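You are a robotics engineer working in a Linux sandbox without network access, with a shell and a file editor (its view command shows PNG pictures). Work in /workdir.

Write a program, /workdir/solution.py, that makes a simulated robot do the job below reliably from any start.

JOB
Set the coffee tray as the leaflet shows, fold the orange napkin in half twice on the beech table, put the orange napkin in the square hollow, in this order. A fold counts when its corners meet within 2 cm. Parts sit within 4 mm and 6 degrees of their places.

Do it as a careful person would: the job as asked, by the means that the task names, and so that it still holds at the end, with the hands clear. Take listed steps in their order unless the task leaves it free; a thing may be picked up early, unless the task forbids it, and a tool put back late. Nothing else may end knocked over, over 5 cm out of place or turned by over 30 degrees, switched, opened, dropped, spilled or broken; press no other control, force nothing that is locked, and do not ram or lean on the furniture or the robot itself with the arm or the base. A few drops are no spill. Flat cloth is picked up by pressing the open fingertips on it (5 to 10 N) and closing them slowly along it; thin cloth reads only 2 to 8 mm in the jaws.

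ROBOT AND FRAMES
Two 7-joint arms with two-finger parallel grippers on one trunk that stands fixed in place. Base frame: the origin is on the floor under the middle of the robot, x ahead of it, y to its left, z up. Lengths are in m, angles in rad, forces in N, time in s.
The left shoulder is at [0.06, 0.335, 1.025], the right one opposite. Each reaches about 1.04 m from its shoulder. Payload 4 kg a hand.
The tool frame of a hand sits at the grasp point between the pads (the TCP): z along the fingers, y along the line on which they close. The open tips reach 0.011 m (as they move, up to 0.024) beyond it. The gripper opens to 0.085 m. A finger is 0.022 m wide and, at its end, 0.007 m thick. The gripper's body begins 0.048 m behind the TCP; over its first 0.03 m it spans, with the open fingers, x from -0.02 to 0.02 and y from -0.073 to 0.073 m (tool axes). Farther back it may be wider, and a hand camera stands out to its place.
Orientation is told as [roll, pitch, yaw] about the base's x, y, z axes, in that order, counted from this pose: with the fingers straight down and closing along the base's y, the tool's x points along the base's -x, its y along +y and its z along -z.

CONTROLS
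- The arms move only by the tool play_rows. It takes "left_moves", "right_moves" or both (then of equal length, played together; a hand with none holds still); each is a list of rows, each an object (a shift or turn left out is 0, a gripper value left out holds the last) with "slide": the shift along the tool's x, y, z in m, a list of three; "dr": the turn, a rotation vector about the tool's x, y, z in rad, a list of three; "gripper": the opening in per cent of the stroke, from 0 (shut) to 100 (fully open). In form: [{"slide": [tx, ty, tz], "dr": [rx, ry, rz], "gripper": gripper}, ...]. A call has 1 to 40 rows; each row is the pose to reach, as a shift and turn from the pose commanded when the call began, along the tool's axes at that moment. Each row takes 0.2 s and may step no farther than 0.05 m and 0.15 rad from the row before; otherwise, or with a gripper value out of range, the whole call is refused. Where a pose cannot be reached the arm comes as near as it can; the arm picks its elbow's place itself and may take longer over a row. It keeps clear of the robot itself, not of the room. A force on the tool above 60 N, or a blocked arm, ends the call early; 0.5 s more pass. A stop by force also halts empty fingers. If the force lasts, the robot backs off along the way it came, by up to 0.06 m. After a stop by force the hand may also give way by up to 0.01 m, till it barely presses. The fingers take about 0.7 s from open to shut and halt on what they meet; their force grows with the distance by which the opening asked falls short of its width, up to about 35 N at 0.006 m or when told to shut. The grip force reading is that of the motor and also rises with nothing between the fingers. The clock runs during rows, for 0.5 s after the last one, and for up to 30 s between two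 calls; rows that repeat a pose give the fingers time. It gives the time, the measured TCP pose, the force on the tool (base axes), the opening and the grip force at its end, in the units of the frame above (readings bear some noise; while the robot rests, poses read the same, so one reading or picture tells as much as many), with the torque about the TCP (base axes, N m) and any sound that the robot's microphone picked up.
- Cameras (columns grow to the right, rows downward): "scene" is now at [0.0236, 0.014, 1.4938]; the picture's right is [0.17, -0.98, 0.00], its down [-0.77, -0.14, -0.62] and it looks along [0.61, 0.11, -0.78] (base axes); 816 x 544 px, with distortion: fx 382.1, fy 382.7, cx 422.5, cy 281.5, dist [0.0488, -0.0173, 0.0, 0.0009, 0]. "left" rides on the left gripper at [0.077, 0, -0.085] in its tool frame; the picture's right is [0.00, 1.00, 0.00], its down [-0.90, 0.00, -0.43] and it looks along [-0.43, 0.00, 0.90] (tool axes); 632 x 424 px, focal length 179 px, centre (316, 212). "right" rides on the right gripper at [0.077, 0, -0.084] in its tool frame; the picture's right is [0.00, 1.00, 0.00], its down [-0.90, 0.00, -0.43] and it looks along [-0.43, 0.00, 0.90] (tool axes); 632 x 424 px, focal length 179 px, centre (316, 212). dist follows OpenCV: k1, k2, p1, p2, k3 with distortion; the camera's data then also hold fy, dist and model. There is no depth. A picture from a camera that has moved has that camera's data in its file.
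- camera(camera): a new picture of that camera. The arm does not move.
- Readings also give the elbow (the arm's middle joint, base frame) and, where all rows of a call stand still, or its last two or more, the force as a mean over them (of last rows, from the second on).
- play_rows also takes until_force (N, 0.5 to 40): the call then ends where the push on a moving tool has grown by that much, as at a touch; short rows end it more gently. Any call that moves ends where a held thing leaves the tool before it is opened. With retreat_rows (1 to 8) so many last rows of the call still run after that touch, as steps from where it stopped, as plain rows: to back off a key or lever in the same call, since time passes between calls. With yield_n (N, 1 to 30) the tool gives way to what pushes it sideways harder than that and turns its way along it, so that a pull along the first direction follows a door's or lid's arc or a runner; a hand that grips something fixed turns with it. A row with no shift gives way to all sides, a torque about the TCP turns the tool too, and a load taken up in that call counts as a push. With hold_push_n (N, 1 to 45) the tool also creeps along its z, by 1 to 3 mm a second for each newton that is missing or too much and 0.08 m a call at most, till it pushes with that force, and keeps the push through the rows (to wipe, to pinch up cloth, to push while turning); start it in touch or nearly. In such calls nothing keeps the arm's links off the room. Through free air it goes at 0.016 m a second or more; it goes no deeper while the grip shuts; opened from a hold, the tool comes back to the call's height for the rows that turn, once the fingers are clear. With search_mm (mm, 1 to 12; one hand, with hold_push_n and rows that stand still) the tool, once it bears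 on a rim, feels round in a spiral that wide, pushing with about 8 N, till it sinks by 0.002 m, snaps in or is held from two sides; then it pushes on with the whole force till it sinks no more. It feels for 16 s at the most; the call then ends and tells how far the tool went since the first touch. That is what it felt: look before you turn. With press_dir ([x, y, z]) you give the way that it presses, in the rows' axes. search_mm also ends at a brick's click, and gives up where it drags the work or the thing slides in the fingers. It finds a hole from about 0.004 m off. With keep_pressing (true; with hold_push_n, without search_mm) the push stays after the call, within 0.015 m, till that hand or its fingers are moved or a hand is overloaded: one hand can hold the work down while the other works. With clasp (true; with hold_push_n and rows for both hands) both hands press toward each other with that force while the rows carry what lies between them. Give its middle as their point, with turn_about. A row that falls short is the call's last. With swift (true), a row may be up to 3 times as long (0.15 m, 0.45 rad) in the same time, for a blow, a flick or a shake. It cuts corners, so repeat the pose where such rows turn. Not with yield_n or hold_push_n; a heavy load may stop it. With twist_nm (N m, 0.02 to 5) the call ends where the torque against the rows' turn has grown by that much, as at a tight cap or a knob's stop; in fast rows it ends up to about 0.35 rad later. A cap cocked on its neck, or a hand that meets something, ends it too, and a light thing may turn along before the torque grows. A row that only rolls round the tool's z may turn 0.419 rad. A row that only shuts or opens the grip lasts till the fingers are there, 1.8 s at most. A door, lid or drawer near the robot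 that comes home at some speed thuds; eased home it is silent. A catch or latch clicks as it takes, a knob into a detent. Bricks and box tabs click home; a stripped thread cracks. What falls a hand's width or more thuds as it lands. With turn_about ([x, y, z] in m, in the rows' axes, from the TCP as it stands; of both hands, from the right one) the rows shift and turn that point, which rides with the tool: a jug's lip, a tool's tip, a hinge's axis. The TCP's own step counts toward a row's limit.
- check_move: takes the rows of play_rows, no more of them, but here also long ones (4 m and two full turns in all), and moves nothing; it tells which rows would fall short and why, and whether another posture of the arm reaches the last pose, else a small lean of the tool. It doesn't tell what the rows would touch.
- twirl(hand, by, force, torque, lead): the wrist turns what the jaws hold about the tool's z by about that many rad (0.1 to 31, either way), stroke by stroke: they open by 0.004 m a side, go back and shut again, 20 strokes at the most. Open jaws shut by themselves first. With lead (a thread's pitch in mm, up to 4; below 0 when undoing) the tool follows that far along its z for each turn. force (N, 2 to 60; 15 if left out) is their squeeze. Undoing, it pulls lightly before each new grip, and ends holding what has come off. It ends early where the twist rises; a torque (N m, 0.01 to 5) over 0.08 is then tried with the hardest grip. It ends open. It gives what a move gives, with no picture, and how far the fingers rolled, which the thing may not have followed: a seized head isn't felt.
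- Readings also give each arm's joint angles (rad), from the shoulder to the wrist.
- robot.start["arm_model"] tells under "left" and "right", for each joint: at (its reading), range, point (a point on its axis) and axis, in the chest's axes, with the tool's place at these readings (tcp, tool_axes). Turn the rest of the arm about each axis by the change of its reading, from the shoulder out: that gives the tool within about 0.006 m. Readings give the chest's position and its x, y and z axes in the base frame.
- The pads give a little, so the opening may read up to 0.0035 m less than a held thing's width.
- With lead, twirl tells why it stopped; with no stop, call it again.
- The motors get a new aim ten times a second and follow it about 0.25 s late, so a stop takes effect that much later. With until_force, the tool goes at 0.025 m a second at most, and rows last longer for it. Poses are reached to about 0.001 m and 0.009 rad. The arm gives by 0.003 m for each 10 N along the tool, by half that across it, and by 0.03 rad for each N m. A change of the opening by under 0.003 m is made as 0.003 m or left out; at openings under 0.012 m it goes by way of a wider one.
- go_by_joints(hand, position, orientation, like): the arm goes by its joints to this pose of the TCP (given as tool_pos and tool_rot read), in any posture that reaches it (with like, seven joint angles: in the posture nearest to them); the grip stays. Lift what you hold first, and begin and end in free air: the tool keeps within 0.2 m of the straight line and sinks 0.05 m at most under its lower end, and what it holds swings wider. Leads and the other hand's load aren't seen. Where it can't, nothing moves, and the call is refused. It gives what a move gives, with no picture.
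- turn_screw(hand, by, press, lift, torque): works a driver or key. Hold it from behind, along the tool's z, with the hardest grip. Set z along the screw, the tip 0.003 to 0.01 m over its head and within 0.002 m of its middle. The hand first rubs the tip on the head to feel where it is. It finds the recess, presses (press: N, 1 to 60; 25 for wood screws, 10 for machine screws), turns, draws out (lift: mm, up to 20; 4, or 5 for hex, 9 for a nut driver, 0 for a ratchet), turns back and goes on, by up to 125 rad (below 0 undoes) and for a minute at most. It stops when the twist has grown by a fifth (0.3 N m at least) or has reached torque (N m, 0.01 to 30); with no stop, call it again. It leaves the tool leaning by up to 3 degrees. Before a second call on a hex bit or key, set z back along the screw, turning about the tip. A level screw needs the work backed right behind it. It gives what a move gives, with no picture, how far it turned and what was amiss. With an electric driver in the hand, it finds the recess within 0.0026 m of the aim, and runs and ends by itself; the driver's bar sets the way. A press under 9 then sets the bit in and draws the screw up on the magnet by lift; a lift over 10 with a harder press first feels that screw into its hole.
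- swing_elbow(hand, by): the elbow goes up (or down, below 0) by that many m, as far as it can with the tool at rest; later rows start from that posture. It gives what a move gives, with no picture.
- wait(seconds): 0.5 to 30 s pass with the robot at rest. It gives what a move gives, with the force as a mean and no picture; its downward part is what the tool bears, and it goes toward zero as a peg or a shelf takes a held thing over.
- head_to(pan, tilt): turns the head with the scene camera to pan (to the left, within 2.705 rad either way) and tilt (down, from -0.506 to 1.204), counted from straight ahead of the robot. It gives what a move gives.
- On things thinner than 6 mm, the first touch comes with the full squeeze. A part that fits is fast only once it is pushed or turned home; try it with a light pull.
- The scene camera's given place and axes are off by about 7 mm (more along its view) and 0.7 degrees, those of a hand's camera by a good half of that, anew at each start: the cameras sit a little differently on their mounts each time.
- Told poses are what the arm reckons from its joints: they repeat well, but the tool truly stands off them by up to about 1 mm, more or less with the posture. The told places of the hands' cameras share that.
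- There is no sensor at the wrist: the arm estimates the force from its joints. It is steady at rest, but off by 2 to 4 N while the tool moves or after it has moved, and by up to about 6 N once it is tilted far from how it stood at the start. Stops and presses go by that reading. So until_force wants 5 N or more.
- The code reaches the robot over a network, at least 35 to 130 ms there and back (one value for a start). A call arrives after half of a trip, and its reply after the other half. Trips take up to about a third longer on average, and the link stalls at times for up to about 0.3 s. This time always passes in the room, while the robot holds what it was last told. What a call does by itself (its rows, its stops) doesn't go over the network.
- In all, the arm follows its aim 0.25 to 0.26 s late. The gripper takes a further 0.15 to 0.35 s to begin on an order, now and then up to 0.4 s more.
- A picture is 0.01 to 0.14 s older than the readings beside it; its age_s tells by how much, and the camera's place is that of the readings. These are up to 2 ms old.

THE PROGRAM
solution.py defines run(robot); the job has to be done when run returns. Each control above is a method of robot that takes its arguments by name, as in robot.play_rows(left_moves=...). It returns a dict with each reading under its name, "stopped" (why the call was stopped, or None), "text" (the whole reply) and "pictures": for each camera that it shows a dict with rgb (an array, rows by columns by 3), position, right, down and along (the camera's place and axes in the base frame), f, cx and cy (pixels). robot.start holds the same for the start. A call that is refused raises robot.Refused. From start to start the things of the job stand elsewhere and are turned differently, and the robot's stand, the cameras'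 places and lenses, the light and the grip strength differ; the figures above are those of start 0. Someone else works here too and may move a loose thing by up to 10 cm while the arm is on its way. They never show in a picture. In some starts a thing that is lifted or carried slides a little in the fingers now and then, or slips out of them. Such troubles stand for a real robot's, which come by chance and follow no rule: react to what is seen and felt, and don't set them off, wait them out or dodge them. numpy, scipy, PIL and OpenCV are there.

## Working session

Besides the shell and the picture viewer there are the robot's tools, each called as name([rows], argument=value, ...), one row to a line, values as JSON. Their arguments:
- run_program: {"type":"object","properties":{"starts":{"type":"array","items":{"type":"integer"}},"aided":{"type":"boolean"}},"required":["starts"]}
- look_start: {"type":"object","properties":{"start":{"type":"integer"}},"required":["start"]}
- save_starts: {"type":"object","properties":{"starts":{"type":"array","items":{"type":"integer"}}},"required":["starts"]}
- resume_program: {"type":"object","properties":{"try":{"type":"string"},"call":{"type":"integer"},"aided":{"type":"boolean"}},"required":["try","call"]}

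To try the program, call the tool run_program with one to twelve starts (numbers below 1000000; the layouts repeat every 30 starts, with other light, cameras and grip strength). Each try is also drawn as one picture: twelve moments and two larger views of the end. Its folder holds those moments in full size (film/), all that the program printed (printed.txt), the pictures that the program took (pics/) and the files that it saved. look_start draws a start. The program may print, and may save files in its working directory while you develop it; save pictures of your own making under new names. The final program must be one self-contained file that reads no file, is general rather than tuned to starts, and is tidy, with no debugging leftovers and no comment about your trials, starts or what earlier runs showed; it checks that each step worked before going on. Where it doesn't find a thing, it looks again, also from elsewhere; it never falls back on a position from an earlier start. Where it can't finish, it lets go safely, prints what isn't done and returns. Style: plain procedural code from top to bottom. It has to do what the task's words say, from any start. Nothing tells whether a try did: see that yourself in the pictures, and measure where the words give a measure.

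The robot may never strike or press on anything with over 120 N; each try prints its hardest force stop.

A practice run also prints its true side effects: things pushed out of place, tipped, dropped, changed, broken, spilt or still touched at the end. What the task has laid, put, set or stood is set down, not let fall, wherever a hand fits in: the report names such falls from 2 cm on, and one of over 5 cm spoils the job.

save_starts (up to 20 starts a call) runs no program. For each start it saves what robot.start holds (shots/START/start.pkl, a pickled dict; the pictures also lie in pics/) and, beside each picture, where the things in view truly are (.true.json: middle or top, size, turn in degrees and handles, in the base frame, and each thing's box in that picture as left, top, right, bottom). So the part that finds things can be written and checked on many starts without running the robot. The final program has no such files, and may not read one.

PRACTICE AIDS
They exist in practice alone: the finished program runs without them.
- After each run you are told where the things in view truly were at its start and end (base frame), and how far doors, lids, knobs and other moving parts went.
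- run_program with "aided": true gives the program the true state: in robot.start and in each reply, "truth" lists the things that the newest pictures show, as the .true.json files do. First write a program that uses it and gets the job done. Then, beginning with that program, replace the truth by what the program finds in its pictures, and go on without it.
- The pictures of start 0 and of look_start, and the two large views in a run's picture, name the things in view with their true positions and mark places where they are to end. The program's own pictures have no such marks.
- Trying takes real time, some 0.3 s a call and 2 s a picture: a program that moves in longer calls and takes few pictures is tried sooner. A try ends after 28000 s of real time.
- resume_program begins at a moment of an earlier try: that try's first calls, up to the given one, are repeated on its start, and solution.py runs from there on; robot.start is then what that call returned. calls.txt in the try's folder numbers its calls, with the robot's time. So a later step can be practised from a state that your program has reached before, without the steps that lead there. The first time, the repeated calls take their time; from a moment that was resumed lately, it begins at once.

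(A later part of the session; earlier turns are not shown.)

```bash
cd /workdir && cat src/d_napkin.py
```

```text
# ---------------------------------------------------------------- handling cloth

NAPKIN_SIDE = 0.29
PINCH_OPENING = 0.04
AHEAD, LEFTWARD = LEVEL[:2]
INWARD = {"left": -np.pi / 2, "right": np.pi / 2}


def heading_of(vector):
    return np.arctan2(vector[1], vector[0])


def lane_sides():
    """The y of the left and the right side of the free lane between the trays."""
    return (placed(world["blue tray"], rectangle(BLUE_TRAY_SIZE)[0])[:, 1].min(),
            placed(world["tray"], rectangle(TRAY_SIZE)[0])[:, 1].max())


def in_lane(x, y, z):
    """A point with its y counted from the middle of the lane."""
    return np.array([x, y + np.mean(lane_sides()) + 0.01, z])


def fingertips(hand):
    position, axes = pose(hand)
    return position + tip_length(0.0) * axes[:, 2]


def holding():
    return [hand for hand in HANDS if 0.001 < width(hand) < 0.018]


def tip_pose(hand, tip, axes):
    """The pose that has the shut fingertips at this point, leaning as much more as the reach needs."""
    hinge = direction(bearing(hand, tip) - np.pi / 2)
    for angle in sorted(np.arange(-20, 45) * 0.03, key=abs):
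        leaned = turn(angle * hinge) @ axes
        position = tip - tip_length(0.0) * leaned[:, 2] + 0.011 * abs(leaned[2, 0]) * UP
        if reaches(hand, position, leaned):
            break
    cloud = around(position, obstacles())
    while clearance(position, leaned, PINCH_OPENING, cloud[cloud[:, 2] > 0.02], 0.02) < 0.015:
        position = position + 0.005 * UP
    return position, leaned


def lead(ways, axes, speed):
    """Lead the fingertips through their lists of points. Tells whether they all still hold cloth."""
    move({hand: [tip_pose(hand, tip, axes[hand]) for tip in ways[hand]] for hand in ways}, speed)
    return all(hand in holding() for hand in ways)


def tilt_for(span):
    """How far the hands lean apart so that their cameras have room when their tips are this far apart."""
    return np.interp(span, [0.08, 0.22], [0.7, 0.3])


def pinch_pose(hand, spot, heading, tilt, others):
    """A pose with both fingertips level on the spot, as near to this heading and tilt as reach and room allow."""
    cloud, choices = around(spot, obstacles()), []
    cloud = cloud[cloud[:, 2] > spot[2] + 0.001]
    body = np.vstack([grid(*np.linspace(*box, 4).T).reshape(-1, 3) for box in gripper_boxes(PINCH_OPENING)])
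    bodies = np.vstack([np.zeros((0, 3))] + [placed(other, body) for other in others])
    for twist, lean in itertools.product(np.arange(-1.8, 1.9, 0.1), np.arange(0.0, 0.75, 0.1)):
        axes = tool_axes(heading + twist, lean)
        position = spot - tip_length(0.0) * axes[:, 2] + (0.003 + 0.011 * abs(axes[2, 0])) * UP
        if (reaches(hand, position, axes) and reaches(hand, position + 0.07 * UP, axes)
                and clearance(position, axes, PINCH_OPENING, bodies, 0.03) > 0.025):
            room = clearance(position, axes, PINCH_OPENING, cloud, 0.008)
            if room > 0.002:
                choices.append(((position, axes), 300 * room - abs(twist) - 8 * (lean - tilt) ** 2))
    return best_of(choices)[0]


def plan_pinch(spots, headings, tilt=0.3):
    """Poses for pinching at these spots at once, or None."""
    poses = {}
    for hand in sorted(spots, key=lambda hand: -np.linalg.norm(spots[hand] - shoulder(hand))):
        spot = at_height(spots[hand], ground_height(spots[hand]))
        poses[hand] = pinch_pose(hand, spot, headings[hand], tilt, list(poses.values()))
        if poses[hand] is None:
            return None
    return poses


def pinch(poses, openings=(0.04, 0.044, 0.048)):
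    """Press the open fingertips on the cloth, shut them slowly and lift a little. Tells whether all hold cloth."""
    if not poses:
        return False
    hands = list(poses)
    if len(hands) == 1:
        make_room(hands[0], in_lane(0.2, -0.1 * SIDE[hands[0]], 0.0))
    move({hand: [(pose(hand)[0], axes), (position + 0.07 * UP, axes)] for hand, (position, axes) in poses.items()},
         opening=openings[0])
    for opening in openings:
        if opening != openings[0]:
            grip(hands, [opening])
        move({hand: [poses[hand]] for hand in hands}, 0.12)
        grip(hands, opening * np.array([1, 1, 1, 0.8, 0.6, 0.4, 0.2, 0]), hold_push_n=7)
        move({hand: [(pose(hand)[0] + z * UP, pose(hand)[1]) for z in (0.002, 0.003, 0.003, 0.004, 0.018)]
              for hand in hands}, 0.05, opening=0.0)
        hands = [hand for hand in hands if not 0.001 < width(hand) < 0.007]
        if not hands:
            return True
    release(poses)
    return False


def release(hands, sweep=0.0):
    """Let go, brush the pinched ridge over by so much, and rise."""
    gap = V["gap"] if sweep else PINCH_OPENING
    grip(hands, [gap / 2, gap])
    if sweep:
        ends = {hand: tip_pose(hand, fingertips(hand) + [sweep + gap / 2, 0.0, -0.003], pose(hand)[1]) for hand in hands}
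        move({hand: [(position + (gap / 2 + 0.007) * abs(axes[2, 1]) * UP, axes)]
              for hand, (position, axes) in ends.items()}, 0.1)
    shift(hands, 0.06 * UP, speed=0.1, opening=PINCH_OPENING)


def stance():
    """For the hands that hold cloth: their axes when they stand side by side, and how far apart they are."""
    hands = holding()
    if len(hands) < 2:
        return {hand: tool_axes(0.7 * INWARD[hand], 0.3) for hand in hands}, 0.06
    across = fingertips("left") - fingertips("right")
    span, axes = np.linalg.norm(across), {}
    for hand in hands:
        skew = wrap(heading_of(pose(hand)[1][:, 0]) + np.pi / 2 - heading_of(across) - INWARD[hand])
        axes[hand] = tool_axes(INWARD[hand] + V["skew"] * np.clip(skew, -1.0, 1.0), tilt_for(span), INWARD[hand])
    return axes, span


def abreast(axes, span, *stations):
    """Lead the hands side by side through these places (x, z) of the lane."""
    return lead({hand: [in_lane(x, span / 2 * SIDE[hand], z) for x, z in stations] for hand in axes}, axes, 0.17)


def stretch(span):
    """Move the hands apart till the cloth between them is taut. Gives the span at which it is just slack."""
    more = max(0.275 - span, 0.002) / 2
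    move({hand: [(pose(hand)[0] + more * SIDE[hand] * LEFTWARD, pose(hand)[1])] for hand in HANDS},
         0.02, until_force=6)
    grip(HANDS, [0.0])
    return max(span, np.linalg.norm(fingertips("left") - fingertips("right")) - 0.012)


def draw_out(taut=False):
    """Let the napkin hang from the hands, draw it over the table's edge till it all lies on top, and lay it down."""
    axes, span = stance()
    if len(axes) == 1:
        free = OTHER[holding()[0]]
        move({free: route(free, *rest_pose(free))}, opening=PINCH_OPENING)
    if not axes:
        return release(HANDS)
    shift(axes, 0.08 * UP)
    held = abreast(axes, span, (0.1, 0.2), (0.05, 0.32))
    if held and len(axes) == 2 and not taut:
        span = stretch(span)
        axes = {hand: turn((tilt_for(span) - np.arccos(-axes[hand][2, 2])) * -SIDE[hand] * AHEAD) @ axes[hand] for hand in HANDS}
    top, x = np.hypot(NAPKIN_SIDE, NAPKIN_SIDE - span) + 0.02, 0.2
    held = len(holding()) == len(axes) and abreast(axes, span, (0.04, top), (-0.07, top), (-0.07, 0.12))
    while held and x < 0.45:
        held = abreast(axes, span, (min(x, 0.31), 0.12 + max(x - 0.31, 0.0)))
        front = napkin_outline([look(holding()[0])])[:, 0].min() if held else 0.0
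        if front > 0.025:
            break
        x += 0.06 if front < 0.005 else 0.04 - front
    if not held:
        return draw_out()
    abreast(axes, span, (min(x + 0.05, 0.32), V["low"]))
    release(axes, V["sweep"] * (len(axes) == 2))


# ---------------------------------------------------------------- seeing cloth

def napkin_outline(views, z=0.003):
    """The outline of the largest orange patch, as it would lie at this height."""
    points = table_grid(0.0015, z)
    mask = (np.maximum(*(tint_map(views, name, points) for name in ("napkin", "sheen"))) > 0.5).astype(np.uint8)
    mask = cv2.morphologyEx(mask, cv2.MORPH_OPEN, np.ones((3, 3)))
    mask = cv2.morphologyEx(mask, cv2.MORPH_CLOSE, cv2.getStructuringElement(cv2.MORPH_ELLIPSE, (11, 11)))
    contours = cv2.findContours(mask, cv2.RETR_EXTERNAL, cv2.CHAIN_APPROX_NONE)[0]
    columns, rows = max(contours, key=cv2.contourArea, default=np.zeros((1, 1, 2), int))[:, 0].T
    return points[rows, columns] * [1, 1, 0]


def see_napkin(z=0.003):
    """Raise both hands to where their cameras see the whole lane, and give the napkin's outline."""
    poses = {hand: tip_pose(hand, in_lane(0.15, 0.19 * SIDE[hand], 0.19), tool_axes(INWARD[hand], 0.35))
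             for hand in HANDS}
    for _ in range(3):
        if not move({hand: route(hand, *poses[hand]) for hand in HANDS}, opening=PINCH_OPENING):
            break
    return napkin_outline([look(hand) for hand in HANDS], z)


def area_share(outline):
    return cv2.contourArea(outline[:, :2].astype(np.float32)) / NAPKIN_SIDE ** 2


def just_inside(outline, point):
    """A spot on the cloth beside this point of its outline, clear of the table's edge."""
    contour = outline[:, :2].astype(np.float32)
    ways = [way for way in ring(36) if cv2.pointPolygonTest(contour, (point + 0.025 * way)[:2], False) > 0]
    return np.maximum(point + 0.024 * unit(sum(ways, np.zeros(3))), [0.04, -1.0, 0.0])


def corners_of(outline):
    """The corners of an oblong outline (near right, far right, far left, near left), and how blunt each is."""
    angle = np.radians((cv2.minAreaRect(outline[:, :2].astype(np.float32))[2] + 45) % 90 - 45)
    corners = []
    for quarter in (-2, -1, 0, 1):
        sides = np.array([direction(angle + (quarter + step) * np.pi / 2) for step in (0, 1)])
        tip = outline[(outline @ sides.sum(0)).argmax()]
        corners.append((outline[np.linalg.norm(outline - tip, axis=1) < 0.03] @ sides.T).max(0) @ sides)
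    return np.array(corners), cKDTree(outline).query(corners)[0]


def near_corners(outline):
    """The two corners toward the robot, if the napkin lies open with a whole edge between them."""
    (right, _, _, left), blunt = corners_of(outline)
    world["score"] = np.linalg.norm(left - right), blunt, area_share(outline)
    if abs(np.linalg.norm(left - right) - NAPKIN_SIDE) < 0.02 and blunt[[0, 3]].max() < 0.02 and area_share(outline) > 0.55:
        return {"left": left, "right": right}


def lies_open(outline):
    """Whether the napkin is spread with two sharp near corners, and with no more than a flap turned in at the back."""
    corners, blunt = corners_of(outline)
    near, right, far, left = np.linalg.norm(corners - np.roll(corners, 1, 0), axis=1)
    return abs(near - NAPKIN_SIDE) < 0.01 and far > 0.275 and min(left, right) > 0.22 and blunt[[0, 3]].max() < 0.0125


def likely_edges(outline):
    """Pairs of points that may lie on one edge of the napkin, the likeliest first: tips with a straight run between."""
    points = outline[::4]
    arms = [unit(np.roll(points, step, 0) - points) for step in (-4, 4)]
    angle = np.arctan2(np.cross(*arms)[:, 2], (arms[0] * arms[1]).sum(1)) % (2 * np.pi)
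    bunched = np.clip(points[:, 0] - points[:, 0].max() + 0.07, 0.0, None)
    worth = 0.1 * np.clip(np.pi - angle, -0.5, 1.5) - 0.5 * points[:, 0] - 1.5 * bunched
    choices = []
    for first, count in itertools.product(range(len(points)), range(12, len(points) // 2)):
        run = np.arange(first, first + count) % len(points)
        ends = points[run[[0, -1]]]
        chord = np.linalg.norm(ends[1] - ends[0])
        if 0.1 < chord < NAPKIN_SIDE + 0.02:
            bend = np.abs(np.cross(points[run] - ends[0], unit(ends[1] - ends[0]))).max()
            choices.append((ends, 0.6 * chord + worth[run[[0, -1]]].sum() - 2.5 * bend))
    edges = []
    while choices and len(edges) < 3:
        edges.append(best_of(choices)[0])
        choices = [choice for choice in choices if np.abs(choice[0] - edges[-1]).max() > 0.03]
    return edges


# ---------------------------------------------------------------- opening and folding the napkin

def lift_by_tip(outline):
    """Hang the napkin from the tip that points at the robot, and lay it down again."""
    spot = just_inside(outline, outline[outline[:, 0].argmin()])
    hand = nearer_hand(spot)
    if pinch(plan_pinch({hand: spot}, {hand: 0.5 * INWARD[hand]})):
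        draw_out()


def lift_by_edge(outline):
    """Hang the napkin from what looks like an edge, and lay it down more open than it was.

    An oblong that is too narrow has a strip turned in along a side; hung by a side, it lets that strip fall.
    """
    corners, edges = corners_of(outline)[0], likely_edges(outline)
    box = np.prod(cv2.minAreaRect(outline[:, :2].astype(np.float32))[1]) / NAPKIN_SIDE ** 2
    if area_share(outline) > max(0.84 * box, 0.38):
        edges = [corners[2:], corners[:2]] + edges
    for edge in edges:
        spots = sorted((just_inside(outline, end) for end in edge), key=lambda spot: -spot[1] - 0.2 * spot[0] * np.sign(edge[:, 1].mean()))
        across = spots[0] - spots[1]
        skew = np.clip(heading_of(across) - np.pi / 2, -0.6, 0.6)
        poses = plan_pinch(dict(zip(HANDS, spots)), {hand: INWARD[hand] + skew for hand in HANDS}, tilt_for(max(across[1], abs(across[0]) - 0.08)))
        if poses:
            return pinch(poses) and draw_out()
    lift_by_tip(outline)


def pinch_sides(corners, depth, toe, openings):
    """Pinch both sides of the open napkin so far from its near edge."""
    across = unit(corners["left"] - corners["right"])
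    spots = {hand: corners[hand] + depth * np.cross(across, UP) - 0.02 * SIDE[hand] * across for hand in HANDS}
    return pinch(plan_pinch(spots, {hand: heading_of(-SIDE[hand] * across) + toe * SIDE[hand] for hand in HANDS}), openings)


def turn_over(corners):
    if pinch_sides(corners, 0.02, 0.8, (0.036, 0.04, 0.044)):
        draw_out(taut=True)
        return True


def edge_axes(pitch, lean=0.0):
    """Tool axes that close across the table's edge; the fingers point ahead by pitch and to the left by lean."""
    return turn(-pitch * LEFTWARD) @ tool_axes(np.pi / 2, lean)


def scoop(places):
    """Grip all the layers that hang over the table's edge, with one finger from below; places holds y and axes."""
    def posed(hand, x, z, share=1.0):
        y, axes = places[hand]
        across, opening = axes[:, 1] * np.sign(axes[2, 1]), share * wide
        return [x - 0.011 * abs(axes[0, 0]), y, z] + opening / 2 * across - tip_length(opening) * axes[:, 2], axes

    wide = max(0.053 / abs(axes[2, 1]) for _, axes in places.values())
    move({hand: [posed(hand, -0.03, 0.06), posed(hand, -0.04, -0.034)] for hand in places}, opening=wide)
    way = (-0.004, -0.034), (-0.004, -0.032), (-0.008, -0.018), (-0.02, -0.003), (-0.004, -0.016), (-0.004, -0.014), (-0.004, 0.003)
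    move({hand: [posed(hand, x, z) for x, z in way] for hand in places}, 0.06)
    play({hand: [{"slide": ((posed(hand, -0.003, 0.003, share)[0] - pose(hand)[0]) @ pose(hand)[1]).tolist(),
                  "gripper": 100 * share * wide / STROKE} for share in np.linspace(1, 0, 13)[1:]] for hand in places})
    return all(hand in holding() for hand in places)


def let_slide(*hands):
    """Open a little and draw the fingers back from under the edge that they held."""
    grip(hands, [0.01, 0.02])
    move({hand: [(pose(hand)[0] - 0.015 * AHEAD - length * pose(hand)[1][:, 2], pose(hand)[1]) for length in (0.02, 0.06)]
          for hand in hands}, 0.1, opening=0.02)


def sides_at(outline, x):
    """The y of the outline's left and right side this far from the table's edge."""
    gaps = np.abs(outline[:, 0] - x)
    across = outline[gaps < gaps.min() + 0.012, 1]
    return across.max(), across.min()


def measures(outline):
    """The depth and the width of an oblong outline, and how much of that oblong it fills."""
    corners = corners_of(outline)[0]
    near, right, far, left = np.linalg.norm(corners - np.roll(corners, 1, 0), axis=1)
    return np.array([left, right, near, far, area_share(outline) / max(area_share(corners), 0.01)])


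def fold_once(corners):
    """Lift the napkin by its middle line, so that its halves hang together, and lay them down; keep hold of it."""
    return (pinch_sides(corners, NAPKIN_SIDE / 2 - 0.002, 0.0, [PINCH_OPENING])
            and abreast(*stance(), (0.17, 0.18), (-0.06, 0.18), (-0.06, 0.05), (0.12, 0.04), (0.16, 0.008)))


def lay_over_edge(outline):
    """Lay the held fold down anew, so that the open side sticks out over the table's edge, most at its left end."""
    right, _, _, left = corners_of(outline)[0]
    ways = {}
    for hand, back in zip(HANDS, (left[0] + 0.021, right[0] + 0.009)):
        x, y, _ = fingertips(hand) - back * AHEAD
        ways[hand] = np.array([(0.08, y, 0.15), (-0.05, y, 0.15), (-0.05, y, 0.05), (x - 0.04, y, 0.035), (x, y, 0.008)])
    return lead(ways, stance()[0], 0.17)


def fold_again():
    """Take both left corners at the table's edge, and lay that end on the right end, watching where that lies."""
    outline = napkin_outline([look(hand) for hand in HANDS])
    release(["right"], 0.02)
    move({"right": [(in_lane(-0.03, -0.06, 0.12), edge_axes(0.9))]})
    (near_left, near_right), (far_left, far_right) = sides_at(outline, 0.012), sides_at(outline, 0.09)
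    if not scoop({"right": (near_left - 0.014, edge_axes(0.9))}):
        return False
    starts = {hand: fingertips(hand) for hand in HANDS}
    end = np.array([-0.009, near_right, far_right])
    for shares in (np.linspace(0, 0.875, 8)[1:], [0.95], [1.0]):
        if len(shares) == 1:
            outline = napkin_outline([look("right")])
            near_right, far_right = sides_at(outline, 0.015)[1], sides_at(outline, 0.09)[1]
            front = outline[outline[:, 1] < near_right + 0.017, 0].min()
            end += np.clip([front, near_right, far_right] - end, [-0.008, -0.02, -0.02], [0.012, 0.005, 0.005])
        world["score"] = log("ends", end, near_left, far_left)
        spans = {"left": [end[0] + 0.021, end[2] - far_left], "right": [end[0] + 0.021, end[1] - near_left]}
        paths = {hand: [] for hand in HANDS}
        for share in shares:
            axes = {"left": tool_axes(np.pi * (share - 0.5), 0.3, -np.pi / 2 - 0.9 * share),
                    "right": tool_axes(np.pi * (0.5 - share), 0.9 - 0.3 * share, 0.0)}
            for hand in HANDS:
                step = at_height(share * np.array(spans[hand]), np.interp(share, [0, 0.5, 1], [0, 0.118, 0.007]))
                paths[hand].append(tip_pose(hand, starts[hand] + step, axes[hand]))
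        move(paths, 0.15)
    held = len(holding()) == 2
    let_slide("right")
    release(["left"], 0.025)
    return held


def see_folded(point):
    """The outline of the folded napkin that lies about this point."""
    world["view"] = look_at(point, 0.24, "right")
    return napkin_outline([world["view"]], point[2] + 0.006) + point[2] * UP


def press_on(way, by=np.zeros(3), angle=0.0):
    """Stroke along these points with the open fingertips, press on the last, and slide and turn the cloth by so much."""
    axes = tool_axes(-angle / 2, 0.0)
    way = [(point + (tip_length(STROKE) + 0.008) * UP, axes) for point in way]
    move({"right": [(way[0][0] + 0.04 * UP, axes)]}, opening=STROKE)
    move({"right": way}, 0.08)
    shares = np.r_[np.zeros(3), np.linspace(0, 1, int(np.linalg.norm(by) / 0.008 + abs(angle) / 0.05) + 2)]
    play({"right": [{"slide": (share * by @ axes).tolist(), "dr": [0.0, 0.0, -share * angle]} for share in shares]},
         hold_push_n=5)
    shift(["right"], 0.04 * UP, speed=0.1)


def stroke_corners(outline):
    """Stroke the near side of the folded napkin flat, out to its corners."""
    corner = at_height(corners_of(outline)[0][0], outline[0, 2]) + (STROKE / 2 + 0.014) * LEFTWARD
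    press_on([corner + 0.045 * AHEAD, corner + 0.006 * AHEAD])


def slide_folded(outline, depth, goal, heading):
    """Press on the folded napkin this far from its near side, and slide it till the middle of that side is at the goal."""
    right, _, _, left = corners_of(outline)[0]
    middle, ahead = at_height((left + right) / 2, goal[2]), np.cross(unit(left - right), UP)
    angle = heading - heading_of(ahead)
    press_on([middle + depth * ahead], goal - middle + depth * (direction(heading) - ahead), angle)
    return placed((goal, turn(angle * UP)), outline - middle)


def put_napkin(outline):
    """Slide the near side over the table's edge, take all layers at both its ends, and lay the napkin in the hollow."""
    between = (shoulder("left")[1] + shoulder("right")[1]) / 2
    middle = max(between, lane_sides()[1] + 0.095)
    left, right = sides_at(slide_folded(outline, 0.05, np.array([-V["bite"], middle, 0.0]), -0.03), 0.0)
    lean = min((middle - between) / WRIST_TO_TCP, 0.25)
    leans = {hand: lean - 0.3 * SIDE[hand] for hand in HANDS}
    left += 0.012 * leans["left"] - 0.014
    right = min(right + 0.015 + 0.012 * leans["right"], left - 0.106)
    if not scoop({hand: (y, edge_axes(0.75, leans[hand])) for hand, y in zip(HANDS, (left, right))}):
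        return False
    half = (fingertips("left")[1] - fingertips("right")[1]) / 2
    way = np.array([(0.0, 0.0, 0.16), (0.085, 0.0, 0.145), (0.085, 0.0, 0.13), (0.06, 0.0, 0.105), (-0.042, 0.0, 0.013)])
    axes = {hand: world["tray"][1] @ edge_axes(0.55, leans[hand]) for hand in HANDS}
    lead({hand: fingertips(hand) + [[0.07, 0.0, 0.1], [0.11, 0.0, 0.16]] for hand in HANDS}, axes, 0.12)
    world["score"] = look("right")
    held = lead({hand: placed(world["tray"], SQUARE_MIDDLE + way + (half * SIDE[hand] + 0.002) * LEFTWARD)
                 for hand in HANDS}, axes, 0.12)
    let_slide(*HANDS)
    move({hand: [tip_pose(hand, fingertips(hand) + [0.06, 0.07 * SIDE[hand], 0.12], edge_axes(0.0, leans[hand]))]
          for hand in HANDS})
    return held


def spread_napkin():
    """Work the napkin till it lies spread in the lane, and give its near corners."""
    last = None
    for _ in range(24):
        outline = see_napkin()
        corners = near_corners(outline)
        world["score"] = late() and 1 / 0
        if corners and lies_open(outline) and (last == "turned" or area_share(outline) > 0.96):
            return corners
        if corners:
            last = "turned" if turn_over(corners) else None
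        elif area_share(outline) < 0.25 and last != "tip":
            last = "tip"
            lift_by_tip(outline)
        else:
            last = None
            lift_by_edge(outline)


def fold_napkin(corners):
    """Fold the spread napkin twice and smooth it on the table. Gives its outline if it came out square."""
    if not fold_once(corners):
        return None
    outline = napkin_outline([look(hand) for hand in HANDS])
    world["score"] = result("fold1", measures(outline))
    if not (lay_over_edge(outline) and fold_again()):
        return None
    middle = in_lane(0.07, -0.08, 0.0)
    outline = see_folded(middle)
    world["score"] = result("fold2", measures(outline))
    stroke_corners(slide_folded(outline, 0.11, middle - 0.05 * AHEAD, 0.0))
    outline = see_folded(middle)
    world["score"] = result("table", measures(outline))
    return outline


def settle_napkin():
    """Smooth the napkin in the hollow and slide it to the middle. Tells whether it lies folded within the rim."""
    middle, ahead = placed(world["tray"], SQUARE_MIDDLE), world["tray"][1][:, 0]
    outline = see_folded(middle)
    world["score"] = result("put", measures(outline))
    stroke_corners(outline)
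    outline = see_folded(middle)
    world["score"] = result("stroked", measures(outline))
    slide_folded(outline, 0.045, middle - measures(outline)[:2].mean() / 2 * ahead, heading_of(ahead))
    outline = see_folded(middle)
    world["score"] = result("end", measures(outline))
    return outline
```

```bash
cd /workdir && cat src/a_core.py && cat src/x7.py && cat src/w_run.py && cat mk.sh
```

```text
"""Set the coffee tray, fold the napkin in half twice and put it in the square hollow.

Once the table is found, all places are given in its frame: x runs from its front
edge to the back, y to the left and z up from its top.
"""
import contextlib
import itertools

import cv2
import numpy as np
from scipy.ndimage import map_coordinates, maximum_filter
from scipy.optimize import least_squares
from scipy.spatial import cKDTree
from scipy.spatial.transform import Rotation

HANDS = ("left", "right")
OTHER = {"left": "right", "right": "left"}
SIDE = {"left": 1.0, "right": -1.0}
UP = np.array([0.0, 0.0, 1.0])
STROKE = 0.085
WRIST_TO_TCP = 0.3095
WRIST_REACH = 0.72
CAMERA_IN_TOOL = np.array([0.077, 0.0, -0.085])

# What is known in this run: the robot, its last readings, the frame, the cameras' mounts, the things.
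world = {}


# ---------------------------------------------------------------- geometry

def unit(vector):
    return vector / np.maximum(np.linalg.norm(vector, axis=-1, keepdims=True), 1e-9)


def turn(vector):
    return Rotation.from_rotvec(vector).as_matrix()


def wrap(angle):
    return (angle + np.pi) % (2 * np.pi) - np.pi


def direction(angle):
    return np.array([np.cos(angle), np.sin(angle), 0.0])


def at_height(point, z):
    return np.array([point[0], point[1], z])


def grid(*ranges):
    return np.stack(np.meshgrid(*ranges, indexing="ij"), -1)


def tool_axes(heading, tilt, lean=None):
    """Tool axes with the camera toward heading and the fingers tilted toward lean (or heading)."""
    lean = heading if lean is None else lean
    return turn(tilt * direction(lean - np.pi / 2)) @ turn(heading * UP) @ np.diag([1.0, -1.0, -1.0])


def tip_length(opening):
    """How far the fingertips reach beyond the TCP; they swing forward as they close."""
    return 0.0243 - 0.057 + np.sqrt(0.057 ** 2 - (opening / 2 - 0.006) ** 2)


def gripper_boxes(opening):
    """The gripper as boxes (low corner, high corner) in the tool frame."""
    half, tip = opening / 2, tip_length(opening)
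    boxes = [((-0.011, half, tip - 0.009), (0.011, half + 0.0075, tip)),
             ((-0.011, half, tip - 0.038), (0.011, half + 0.012, tip - 0.009)),
             ((-0.016, half, tip - 0.055), (0.016, half + 0.031, tip - 0.038))]
    for a, b in ((0.0, 0.33), (0.33, 0.67), (0.67, 1.0)):
        inner = min(half + (0.008 - half) * t for t in (a, b))
        outer = max(half + 0.033 + (0.036 - half) * t for t in (a, b))
        boxes.append(((-0.02, inner, tip - 0.055 - 0.04 * b), (0.02, outer, tip - 0.055 - 0.04 * a)))
    boxes += [((low[0], -high[1], low[2]), (high[0], -low[1], high[2])) for low, high in boxes]
    boxes += [((-0.015, -0.025, -0.095), (0.015, 0.025, -0.046)),
              ((-0.02, -0.07, -0.098), (0.02, 0.07, -0.07)),
              ((-0.04, -0.04, -0.26), (0.04, 0.04, -0.093)),
              ((-0.057, -0.019, -0.12), (-0.03, 0.019, -0.077)),
              ((0.06, -0.018, -0.12), (0.101, 0.018, -0.079)),
              ((0.03, -0.048, -0.165), (0.085, 0.048, -0.133))]
    return np.array(boxes)


# ---------------------------------------------------------------- moving

def to_frame(point):
    return world["axes"].T @ (np.asarray(point, float) - world["origin"])


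def shoulder(hand):
    return to_frame([0.06, 0.335 * SIDE[hand], 1.025])


def bearing(hand, point):
    offset = point - shoulder(hand)
    return np.arctan2(offset[1], offset[0])


def pose(hand):
    now = world["now"]
    axes = Rotation.from_euler("xyz", now[hand + "_tool_rot"]).as_matrix() @ np.diag([-1.0, 1.0, -1.0])
    return to_frame(now[hand + "_tool_pos"]), world["axes"].T @ axes


def width(hand):
    return world["now"][hand + "_width"]


def reaches(hand, position, axes):
    return 0.29 < np.linalg.norm(position - WRIST_TO_TCP * axes[:, 2] - shoulder(hand)) < WRIST_REACH


def within_reach(hand, position, axes):
    """The axes, leaned away from the shoulder or toward it by as little as brings the position in reach."""
    hinge = direction(bearing(hand, position) - np.pi / 2)
    leaned = (turn(angle * hinge) @ axes for angle in sorted(np.arange(-30, 31) * 0.03, key=abs))
    return next((choice for choice in leaned if reaches(hand, position, choice)), axes)


def winding(hand):
    """About how far the wrist has turned the camera to the left from the far side of the hand."""
    return -SIDE[hand] * world["now"][hand + "_joint angles"][6]


def pose_numbers(hand, position, axes, wound=0.0):
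    """A pose as position, lean and spin; the spin is counted the way that the wrist can turn."""
    side = np.cross(-UP, axes[:, 2])
    lean = unit(side) * np.arctan2(np.linalg.norm(side), -axes[2, 2])
    level = turn(-lean) @ axes[:, 0]
    middle = bearing(hand, position) + wound
    return np.r_[position, lean, middle + wrap(np.arctan2(level[1], level[0]) - middle)]


def numbers_pose(numbers):
    return numbers[:3], turn(numbers[3:6]) @ tool_axes(numbers[6], 0.0)


def play(rows, **options):
    moves = {hand + "_moves": rows[hand] for hand in rows}
    world["now"] = world["robot"].play_rows(**moves, **options)
    return world["now"]["stopped"]


def move(paths, speed=0.22, opening=None, **options):
    """Lead hands together through their lists of (position, axes). Tells why it stopped, if it did."""
    poses = {hand: [pose(hand)] for hand in paths}
    last = {hand: pose_numbers(hand, *pose(hand), winding(hand)) for hand in paths}
    for goals in zip(*paths.values()):
        ends = {hand: pose_numbers(hand, *goal) for hand, goal in zip(paths, goals)}
        legs = [ends[hand] - last[hand] for hand in paths]
        count = max(max(np.linalg.norm(leg[:3]) / (0.2 * speed), (np.linalg.norm(leg[3:6]) + abs(leg[6])) / 0.14)
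                    for leg in legs)
        for hand in paths:
            poses[hand] += [numbers_pose(step) for step in np.linspace(last[hand], ends[hand], int(count) + 2)[1:]]
        last = ends
    jaws = {} if opening is None else {"gripper": min(100.0, 100 * opening / STROKE)}
    for first in range(0, len(poses[hand]) - 1, 40):
        rows = {}
        for hand in paths:
            start, frame = poses[hand][first]
            rows[hand] = [{"slide": (frame.T @ (p - start)).tolist(),
                           "dr": Rotation.from_matrix(frame.T @ axes).as_rotvec().tolist(), **jaws}
                          for p, axes in poses[hand][first + 1:first + 41]]
        if play(rows, **options):
            break
    return world["now"]["stopped"]


def shift(hands, offset, **options):
    return move({hand: [(pose(hand)[0] + offset, pose(hand)[1])] for hand in hands}, **options)


def grip(hands, openings, **options):
    rows = [{"gripper": float(np.clip(100 * opening / STROKE, 0, 100))} for opening in openings]
    return play({hand: rows for hand in hands}, **options)


def view_pose(hand, target, distance, heading=None, tilt=0.1):
    """A pose in reach from which the hand's camera sees the target clear of the fingers."""
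    lean = bearing(hand, target)
    for change in sorted(np.arange(-12, 24) * 0.05, key=abs):
        axes = tool_axes(lean if heading is None else heading, tilt + change, lean)
        position = target - axes @ (CAMERA_IN_TOOL + distance * np.array([-0.15, 0.0, 0.99]))
        if reaches(hand, position, axes):
            break
    return position, axes


# ---------------------------------------------------------------- pictures

def make_view(camera, picture):
    """A picture with its camera's data as told, in the present frame."""
    u, _, vt = np.linalg.svd(np.column_stack([picture[key] for key in ("right", "down", "along")]))
    view = {"camera": camera, "rgb": picture["rgb"],
            "position": to_frame(picture["position"]), "axes": world["axes"].T @ u @ vt,
            "focal": np.array([picture["f"], picture.get("fy", picture["f"])]),
            "centre": np.array([picture["cx"], picture["cy"]]) - 0.5, "dist": picture.get("dist")}
    if camera in HANDS:
        view["tool"], view["opening"] = pose(camera), width(camera)
    return view


def remounted(view, mount):
    return {**view, "position": view["position"] + view["axes"] @ mount[:3], "axes": view["axes"] @ turn(mount[3:])}


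def project(view, points):
    local = (points - view["position"]) @ view["axes"]
    flat = local[..., :2] / np.maximum(local[..., 2:], 0.004)
    if view["dist"] is not None:
        k1, k2, p1, p2, k3 = view["dist"]
        x, y = flat[..., 0], flat[..., 1]
        r2 = np.minimum(x * x + y * y, 2.5)
        radial = 1 + r2 * (k1 + r2 * (k2 + r2 * k3))
        flat = np.stack([x * radial + 2 * p1 * x * y + p2 * (r2 + 2 * x * x),
                         y * radial + 2 * p2 * x * y + p1 * (r2 + 2 * y * y)], -1)
    return flat * view["focal"] + view["centre"]


def sample(image, pixels):
    """Values of an image at (column, row) places; zero outside it."""
    if image.ndim == 3:
        return np.stack([sample(image[..., i], pixels) for i in range(image.shape[2])], -1)
    return map_coordinates(image, [pixels[..., 1], pixels[..., 0]], np.float32, order=1)


def prepared(view):
    """Add the tints, the colour gradients and the mask of what the hand itself doesn't hide."""
    free = np.ones(view["rgb"].shape[:2], np.uint8)
    if "tool" in view:
        position, axes = view["tool"]
        for box in gripper_boxes(view["opening"])[:-4]:
            pixels = project(view, position + grid(*box.T).reshape(-1, 3) @ axes.T)
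            cv2.fillConvexPoly(free, cv2.convexHull(pixels.round().astype(np.int32)), 0)
    smooth = cv2.GaussianBlur(view["rgb"].astype(np.float32), (0, 0), 0.8).transpose(2, 0, 1)
    red, green, blue = np.log(smooth + 8)
    tint = np.dstack([red - green, green - blue, np.maximum(np.maximum(red, green), blue)])
    red, green, blue = smooth
    colour = np.dstack([(red + green + blue) / 3, 2 * (red - green), 1.5 * (green - blue)])
    level = cv2.GaussianBlur(colour[..., 0], (0, 0), 8)[..., None] + 40
    dx, dy = (cv2.Sobel(colour, -1, *order, scale=0.125) / level for order in ((1, 0), (0, 1)))
    return {**view, "tint": tint, "dx": dx, "dy": dy, "free": cv2.erode(free, np.ones((3, 3), np.uint8))}


def snapshot(camera):
    world["now"] = world["robot"].wait(seconds=0.5)
    return make_view(camera, world["robot"].camera(camera=camera)["pictures"][camera])


def look(camera):
    return prepared(remounted(snapshot(camera), world["mount"][camera]))


def image_normals(view, points, tangents):
    pixels = project(view, points)
    along = unit(project(view, points + 0.0005 * tangents) - pixels)
    return pixels, along[..., ::-1] * [1, -1]


def edge_strength(view, pixels, normals):
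    """How much more the colour changes across than along the outline at these places."""
    dx, dy = sample(view["dx"], pixels), sample(view["dy"], pixels)
    across = np.linalg.norm(dx * normals[..., :1] + dy * normals[..., 1:], axis=-1)
    along = np.linalg.norm(dy * normals[..., :1] - dx * normals[..., 1:], axis=-1)
    return np.maximum(across - 1.5 * along, 0) * (sample(view["free"], pixels) > 0.99)


def outline_score(view, points, tangents):
    """From 0 to 1: how well outlines (the last axis but one runs along each) lie on edges."""
    pixels, normals = image_normals(view, points, tangents)
    strength = edge_strength(view, pixels, normals)
    seen = np.maximum(sample(view["free"], pixels).sum(-1), 0.4 * points.shape[-2])
    return (strength / (strength + 0.03)).sum(-1) / seen


def nearest_edges(view, points, tangents, span):
    """For each outline point: the nearby edge's pixel, its normal, and whether there is one."""
    pixels, normals = image_normals(view, points, tangents)
    steps = np.arange(-span, span + 0.1, 0.25)
    strength = edge_strength(view, pixels[:, None] + steps[:, None] * normals[:, None], normals[:, None])
    strength = cv2.GaussianBlur(strength, (7, 1), 1.5, borderType=cv2.BORDER_REPLICATE)
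    peaks = strength * (strength >= maximum_filter(strength, (1, 3)))
    peaks[:, [0, -1]] = 0
    best = (peaks / (peaks + 0.05) * np.exp(-0.5 * (steps / span) ** 2)).argmax(1)
    return pixels + steps[best, None] * normals, normals, peaks[np.arange(len(best)), best] > 0.012


def fit_outline(views, outline, place, freedom, spans=(3, 2, 1.5)):
    """Settle a body's outline on the edges of the views.

    outline(eye) gives points and tangents in the body's frame, place is (position, axes), and each
    row of freedom is a way (shift, turn) in which it may move, as large as is to be expected.
    Returns the place and the share of the visible outline that lies on edges.
    """
    def moved(amounts):
        step = amounts @ freedom
        return place[0] + step[:3], turn(step[3:]) @ place[1]

    def misses(amounts):
        position, axes = moved(amounts)
        gaps = [((project(view, position + points @ axes.T) - edges) * normals).sum(1)
                for view, points, edges, normals in matches]
        return np.concatenate(gaps + [0.5 * amounts])

    amounts = np.zeros(len(freedom))
    for span in spans:
        position, axes = moved(amounts)
        matches, seen = [], 0
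        for view in views:
            points, tangents = outline(axes.T @ (view["position"] - position))
            edges, normals, found = nearest_edges(view, position + points @ axes.T, tangents @ axes.T, span)
            matches.append((view, points[found], edges[found], normals[found]))
            seen += max(sample(view["free"], project(view, position + points @ axes.T)).sum(), 0.3 * len(points))
        amounts = least_squares(misses, amounts, loss="cauchy", f_scale=span / 3).x
    return moved(amounts), (np.abs(misses(amounts)[:-len(amounts)]) < 1.0).sum() / seen


# ---------------------------------------------------------------- the hand cameras' mounts

def matched_rays(views):
    """Features seen in two of the views: the views' numbers and both rays in camera axes."""
    sift = cv2.SIFT_create(2500, contrastThreshold=0.015, enable_precise_upscale=True)
    features = []
    for view in views:
        keys, marks = sift.detectAndCompute(cv2.cvtColor(view["rgb"], cv2.COLOR_RGB2GRAY), prepared(view)["free"])
        flat = (np.array([key.pt for key in keys]) - view["centre"]) / view["focal"]
        features.append((np.c_[flat, np.ones(len(flat))], np.sqrt(marks / marks.sum(1, keepdims=True))))
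    pairs = []
    for i, j in itertools.combinations(range(len(views)), 2):
        for best, second in cv2.BFMatcher().knnMatch(features[i][1], features[j][1], k=2):
            if best.distance < 0.8 * second.distance:
                pairs.append((i, j, features[i][0][best.queryIdx], features[j][0][best.trainIdx]))
    return [np.array(column) for column in zip(*pairs)]


def pad_edges(view):
    """The two edges of each open pad that stand out against the room, with the way off the pad."""
    position, axes = view["tool"]
    tip, edges = tip_length(view["opening"]), []
    for y in np.array([-1, 1]) * (view["opening"] / 2 + 0.0003):
        edges += [((x, y, tip), (1, 0, 0), (0, 0, 1)) for x in np.linspace(-0.008, 0.009, 14)]
        edges += [((-0.011, y, tip - z), (0, 0, 1), (-1, 0, 0)) for z in np.linspace(0.004, 0.032, 14)]
    points, tangents, outward = np.array(edges, float).transpose(1, 0, 2) @ axes.T
    return position + points, tangents, outward


def find_mount(views):
    """How a camera truly sits on its hand, from features of the room and from its own fingers."""
    first, second, rays_a, rays_b = matched_rays(views)
    places, frames = (np.array([view[key] for view in views]) for key in ("position", "axes"))
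    blend = {**views[-1], "rgb": np.mean([view["rgb"] for view in views], 0)}
    points, tangents, outward = pad_edges(blend)

    def ray_gaps(mount):
        axes, eyes = frames @ turn(mount[3:]), places + frames @ mount[:3]
        a, b = np.einsum("nij,nj->ni", axes[first], rays_a), np.einsum("nij,nj->ni", axes[second], rays_b)
        plane_a, plane_b = np.cross(eyes[second] - eyes[first], a), np.cross(eyes[second] - eyes[first], b)
        slopes = np.c_[np.einsum("nji,nj->ni", axes[second], plane_a)[:, :2],
                       np.einsum("nji,nj->ni", axes[first], plane_b)[:, :2]]
        return blend["focal"][0] * (plane_a * b).sum(1) / np.maximum(np.linalg.norm(slopes, axis=1), 1e-9)

    def all_gaps(mount):
        pads = ((project(remounted(blend, mount), points) - edges) * normals).sum(1)[found]
        return np.r_[ray_gaps(mount)[good], np.tile(pads, 4)]

    mount = np.zeros(6)
    for limit in (10, 3):
        good = np.abs(ray_gaps(mount)) < limit
        mount = least_squares(lambda m: np.r_[ray_gaps(m)[good], m / 0.01], mount,
                              loss="cauchy", f_scale=limit / 3, x_scale=0.01).x
    near, far = np.arange(-0.003, 0.0031, 0.0005), np.arange(-0.012, 0.0121, 0.0005)
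    offsets = grid(near, near, far).reshape(-1, 1, 3) @ blend["tool"][1].T
    grey, view = np.log(blend["rgb"].mean(2) + 20), remounted(blend, mount)
    outside, inside = (sample(grey, project(view, points + offsets + step * outward)) for step in (0.0015, -0.0015))
    mount[:3] -= blend["axes"].T @ offsets[np.minimum(outside - inside, 0.6).sum(1).argmax(), 0]
    blend = {**prepared(blend), "free": np.ones(grey.shape)}
    for limit in (3, 1.5):
        good = np.abs(ray_gaps(mount)) < limit
        edges, normals, found = nearest_edges(remounted(blend, mount), points, tangents, limit)
        mount = least_squares(all_gaps, mount, loss="cauchy", f_scale=limit / 3, x_scale=0.01).x
    return mount, good.sum() > 80 and found.mean() > 0.7


TRACE = 'lift_by_tip lift_by_edge pinch stretch draw_out near_corners scoop turn_over fold_once fold_again put_napkin rest_both'.split()
V = {}
def true_corners(): return np.array([to_frame(c) for c in TRUTH['orange napkin']['own_corners']]) * 1000
def result(tag, *extra):
    c = true_corners()[world.get('order', [0, 1, 2, 3])]
    log('RESULT', tag, c[0].round().astype(int).tolist(), *[(a - b).round().astype(int).tolist() for a, b in ((c[1], c[0]), (c[2], c[3]), (c[3], c[0]))], 'max %d' % max(np.linalg.norm(a - b) for a in c for b in c), 'top %d' % (1000 * TRUTH['orange napkin']['top_z'] - 740), *[(1000 * e).round().astype(int).tolist() for e in extra])
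def late(): return time.time() - T0 > 2400
def run(robot):
    world.clear()
    world.update(robot=robot, now=robot.start, axes=LEVEL, origin=TABLE_HEIGHT * UP, set={}, heap=np.zeros((0, 3)))
    survey(); k = int(os.getcwd().split('start')[-1]) if 'start' in os.getcwd() else layout(robot)
    k = STARTS.index(k) if k in STARTS else k
    keep = {n: world[n] for n in SECTIONS if n in world}; pts = []
    for n in SECTIONS: world[n] = seat(n), LEVEL; pts.append(placed(world[n], SURFACES[n]))
    world.update(keep); world['heap'] = np.vstack(pts)
    V.update(variant(k)); log('RESULT', V)
    for rep in range(6):
        rest_both(); log(world['now']['left_joint angles'], world['now']['right_joint angles'])
        world.pop('order', None)
        corners = spread_napkin()
        if not corners: return
        c = true_corners(); near = np.argsort(c[:, 0]); tr, tl = sorted(near[:2], key=lambda i: c[i, 1]); br, bl = sorted(near[2:], key=lambda i: c[i, 1])
        world['order'] = [bl, tl, tr, br]
        log('RESULT spread', c[world['order']].round().astype(int).tolist(), [(1000 * corners[h][:2]).round().tolist() for h in HANDS])
        outline = fold_napkin(corners)
        if outline is not None and put_napkin(outline): outline = settle_napkin()
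        else: log('RESULT failed'); draw_out(); continue
        if time.time() - T0 > 1900: return
        c = corners_of(outline)[0]
        if not pinch(plan_pinch({'right': c[0] * 0.8 + c[2] * 0.2}, {'right': 0.8}), (0.025, 0.03)): return
        draw_out()
STARTS = [0, 1, 5, 6, 8, 10, 11, 13, 14, 19, 22, 26]
def variant(k): return dict(skew=[1, 0][k % 2], gap=[0.02, 0.036][k // 2 % 2], sweep=[0.035, 0.05, 0.05][k // 4], low=[0.008, 0.008, 0.005][k // 4], bite=0.029)


def run(robot):
    world.clear()
    world.update(robot=robot, now=robot.start, axes=LEVEL, origin=TABLE_HEIGHT * UP, set={}, heap=np.zeros((0, 3)))
    survey()
    for name in SECTIONS:
        if not set_part(name):
            print("Not done:", name)
            return
#!/bin/bash
# mk.sh [extra files]: practice build;  mk.sh final: the plain program
cd /workdir
if [ "$1" = final ]; then cat src/[a-w]_*.py | grep -v 'world\["score"\]' > solution.py; else cat src/[a-w]_*.py "$@" src/z_dev.py > solution.py; fi
python3 -c "import ast;ast.parse(open('solution.py').read())" && wc -l solution.py
```

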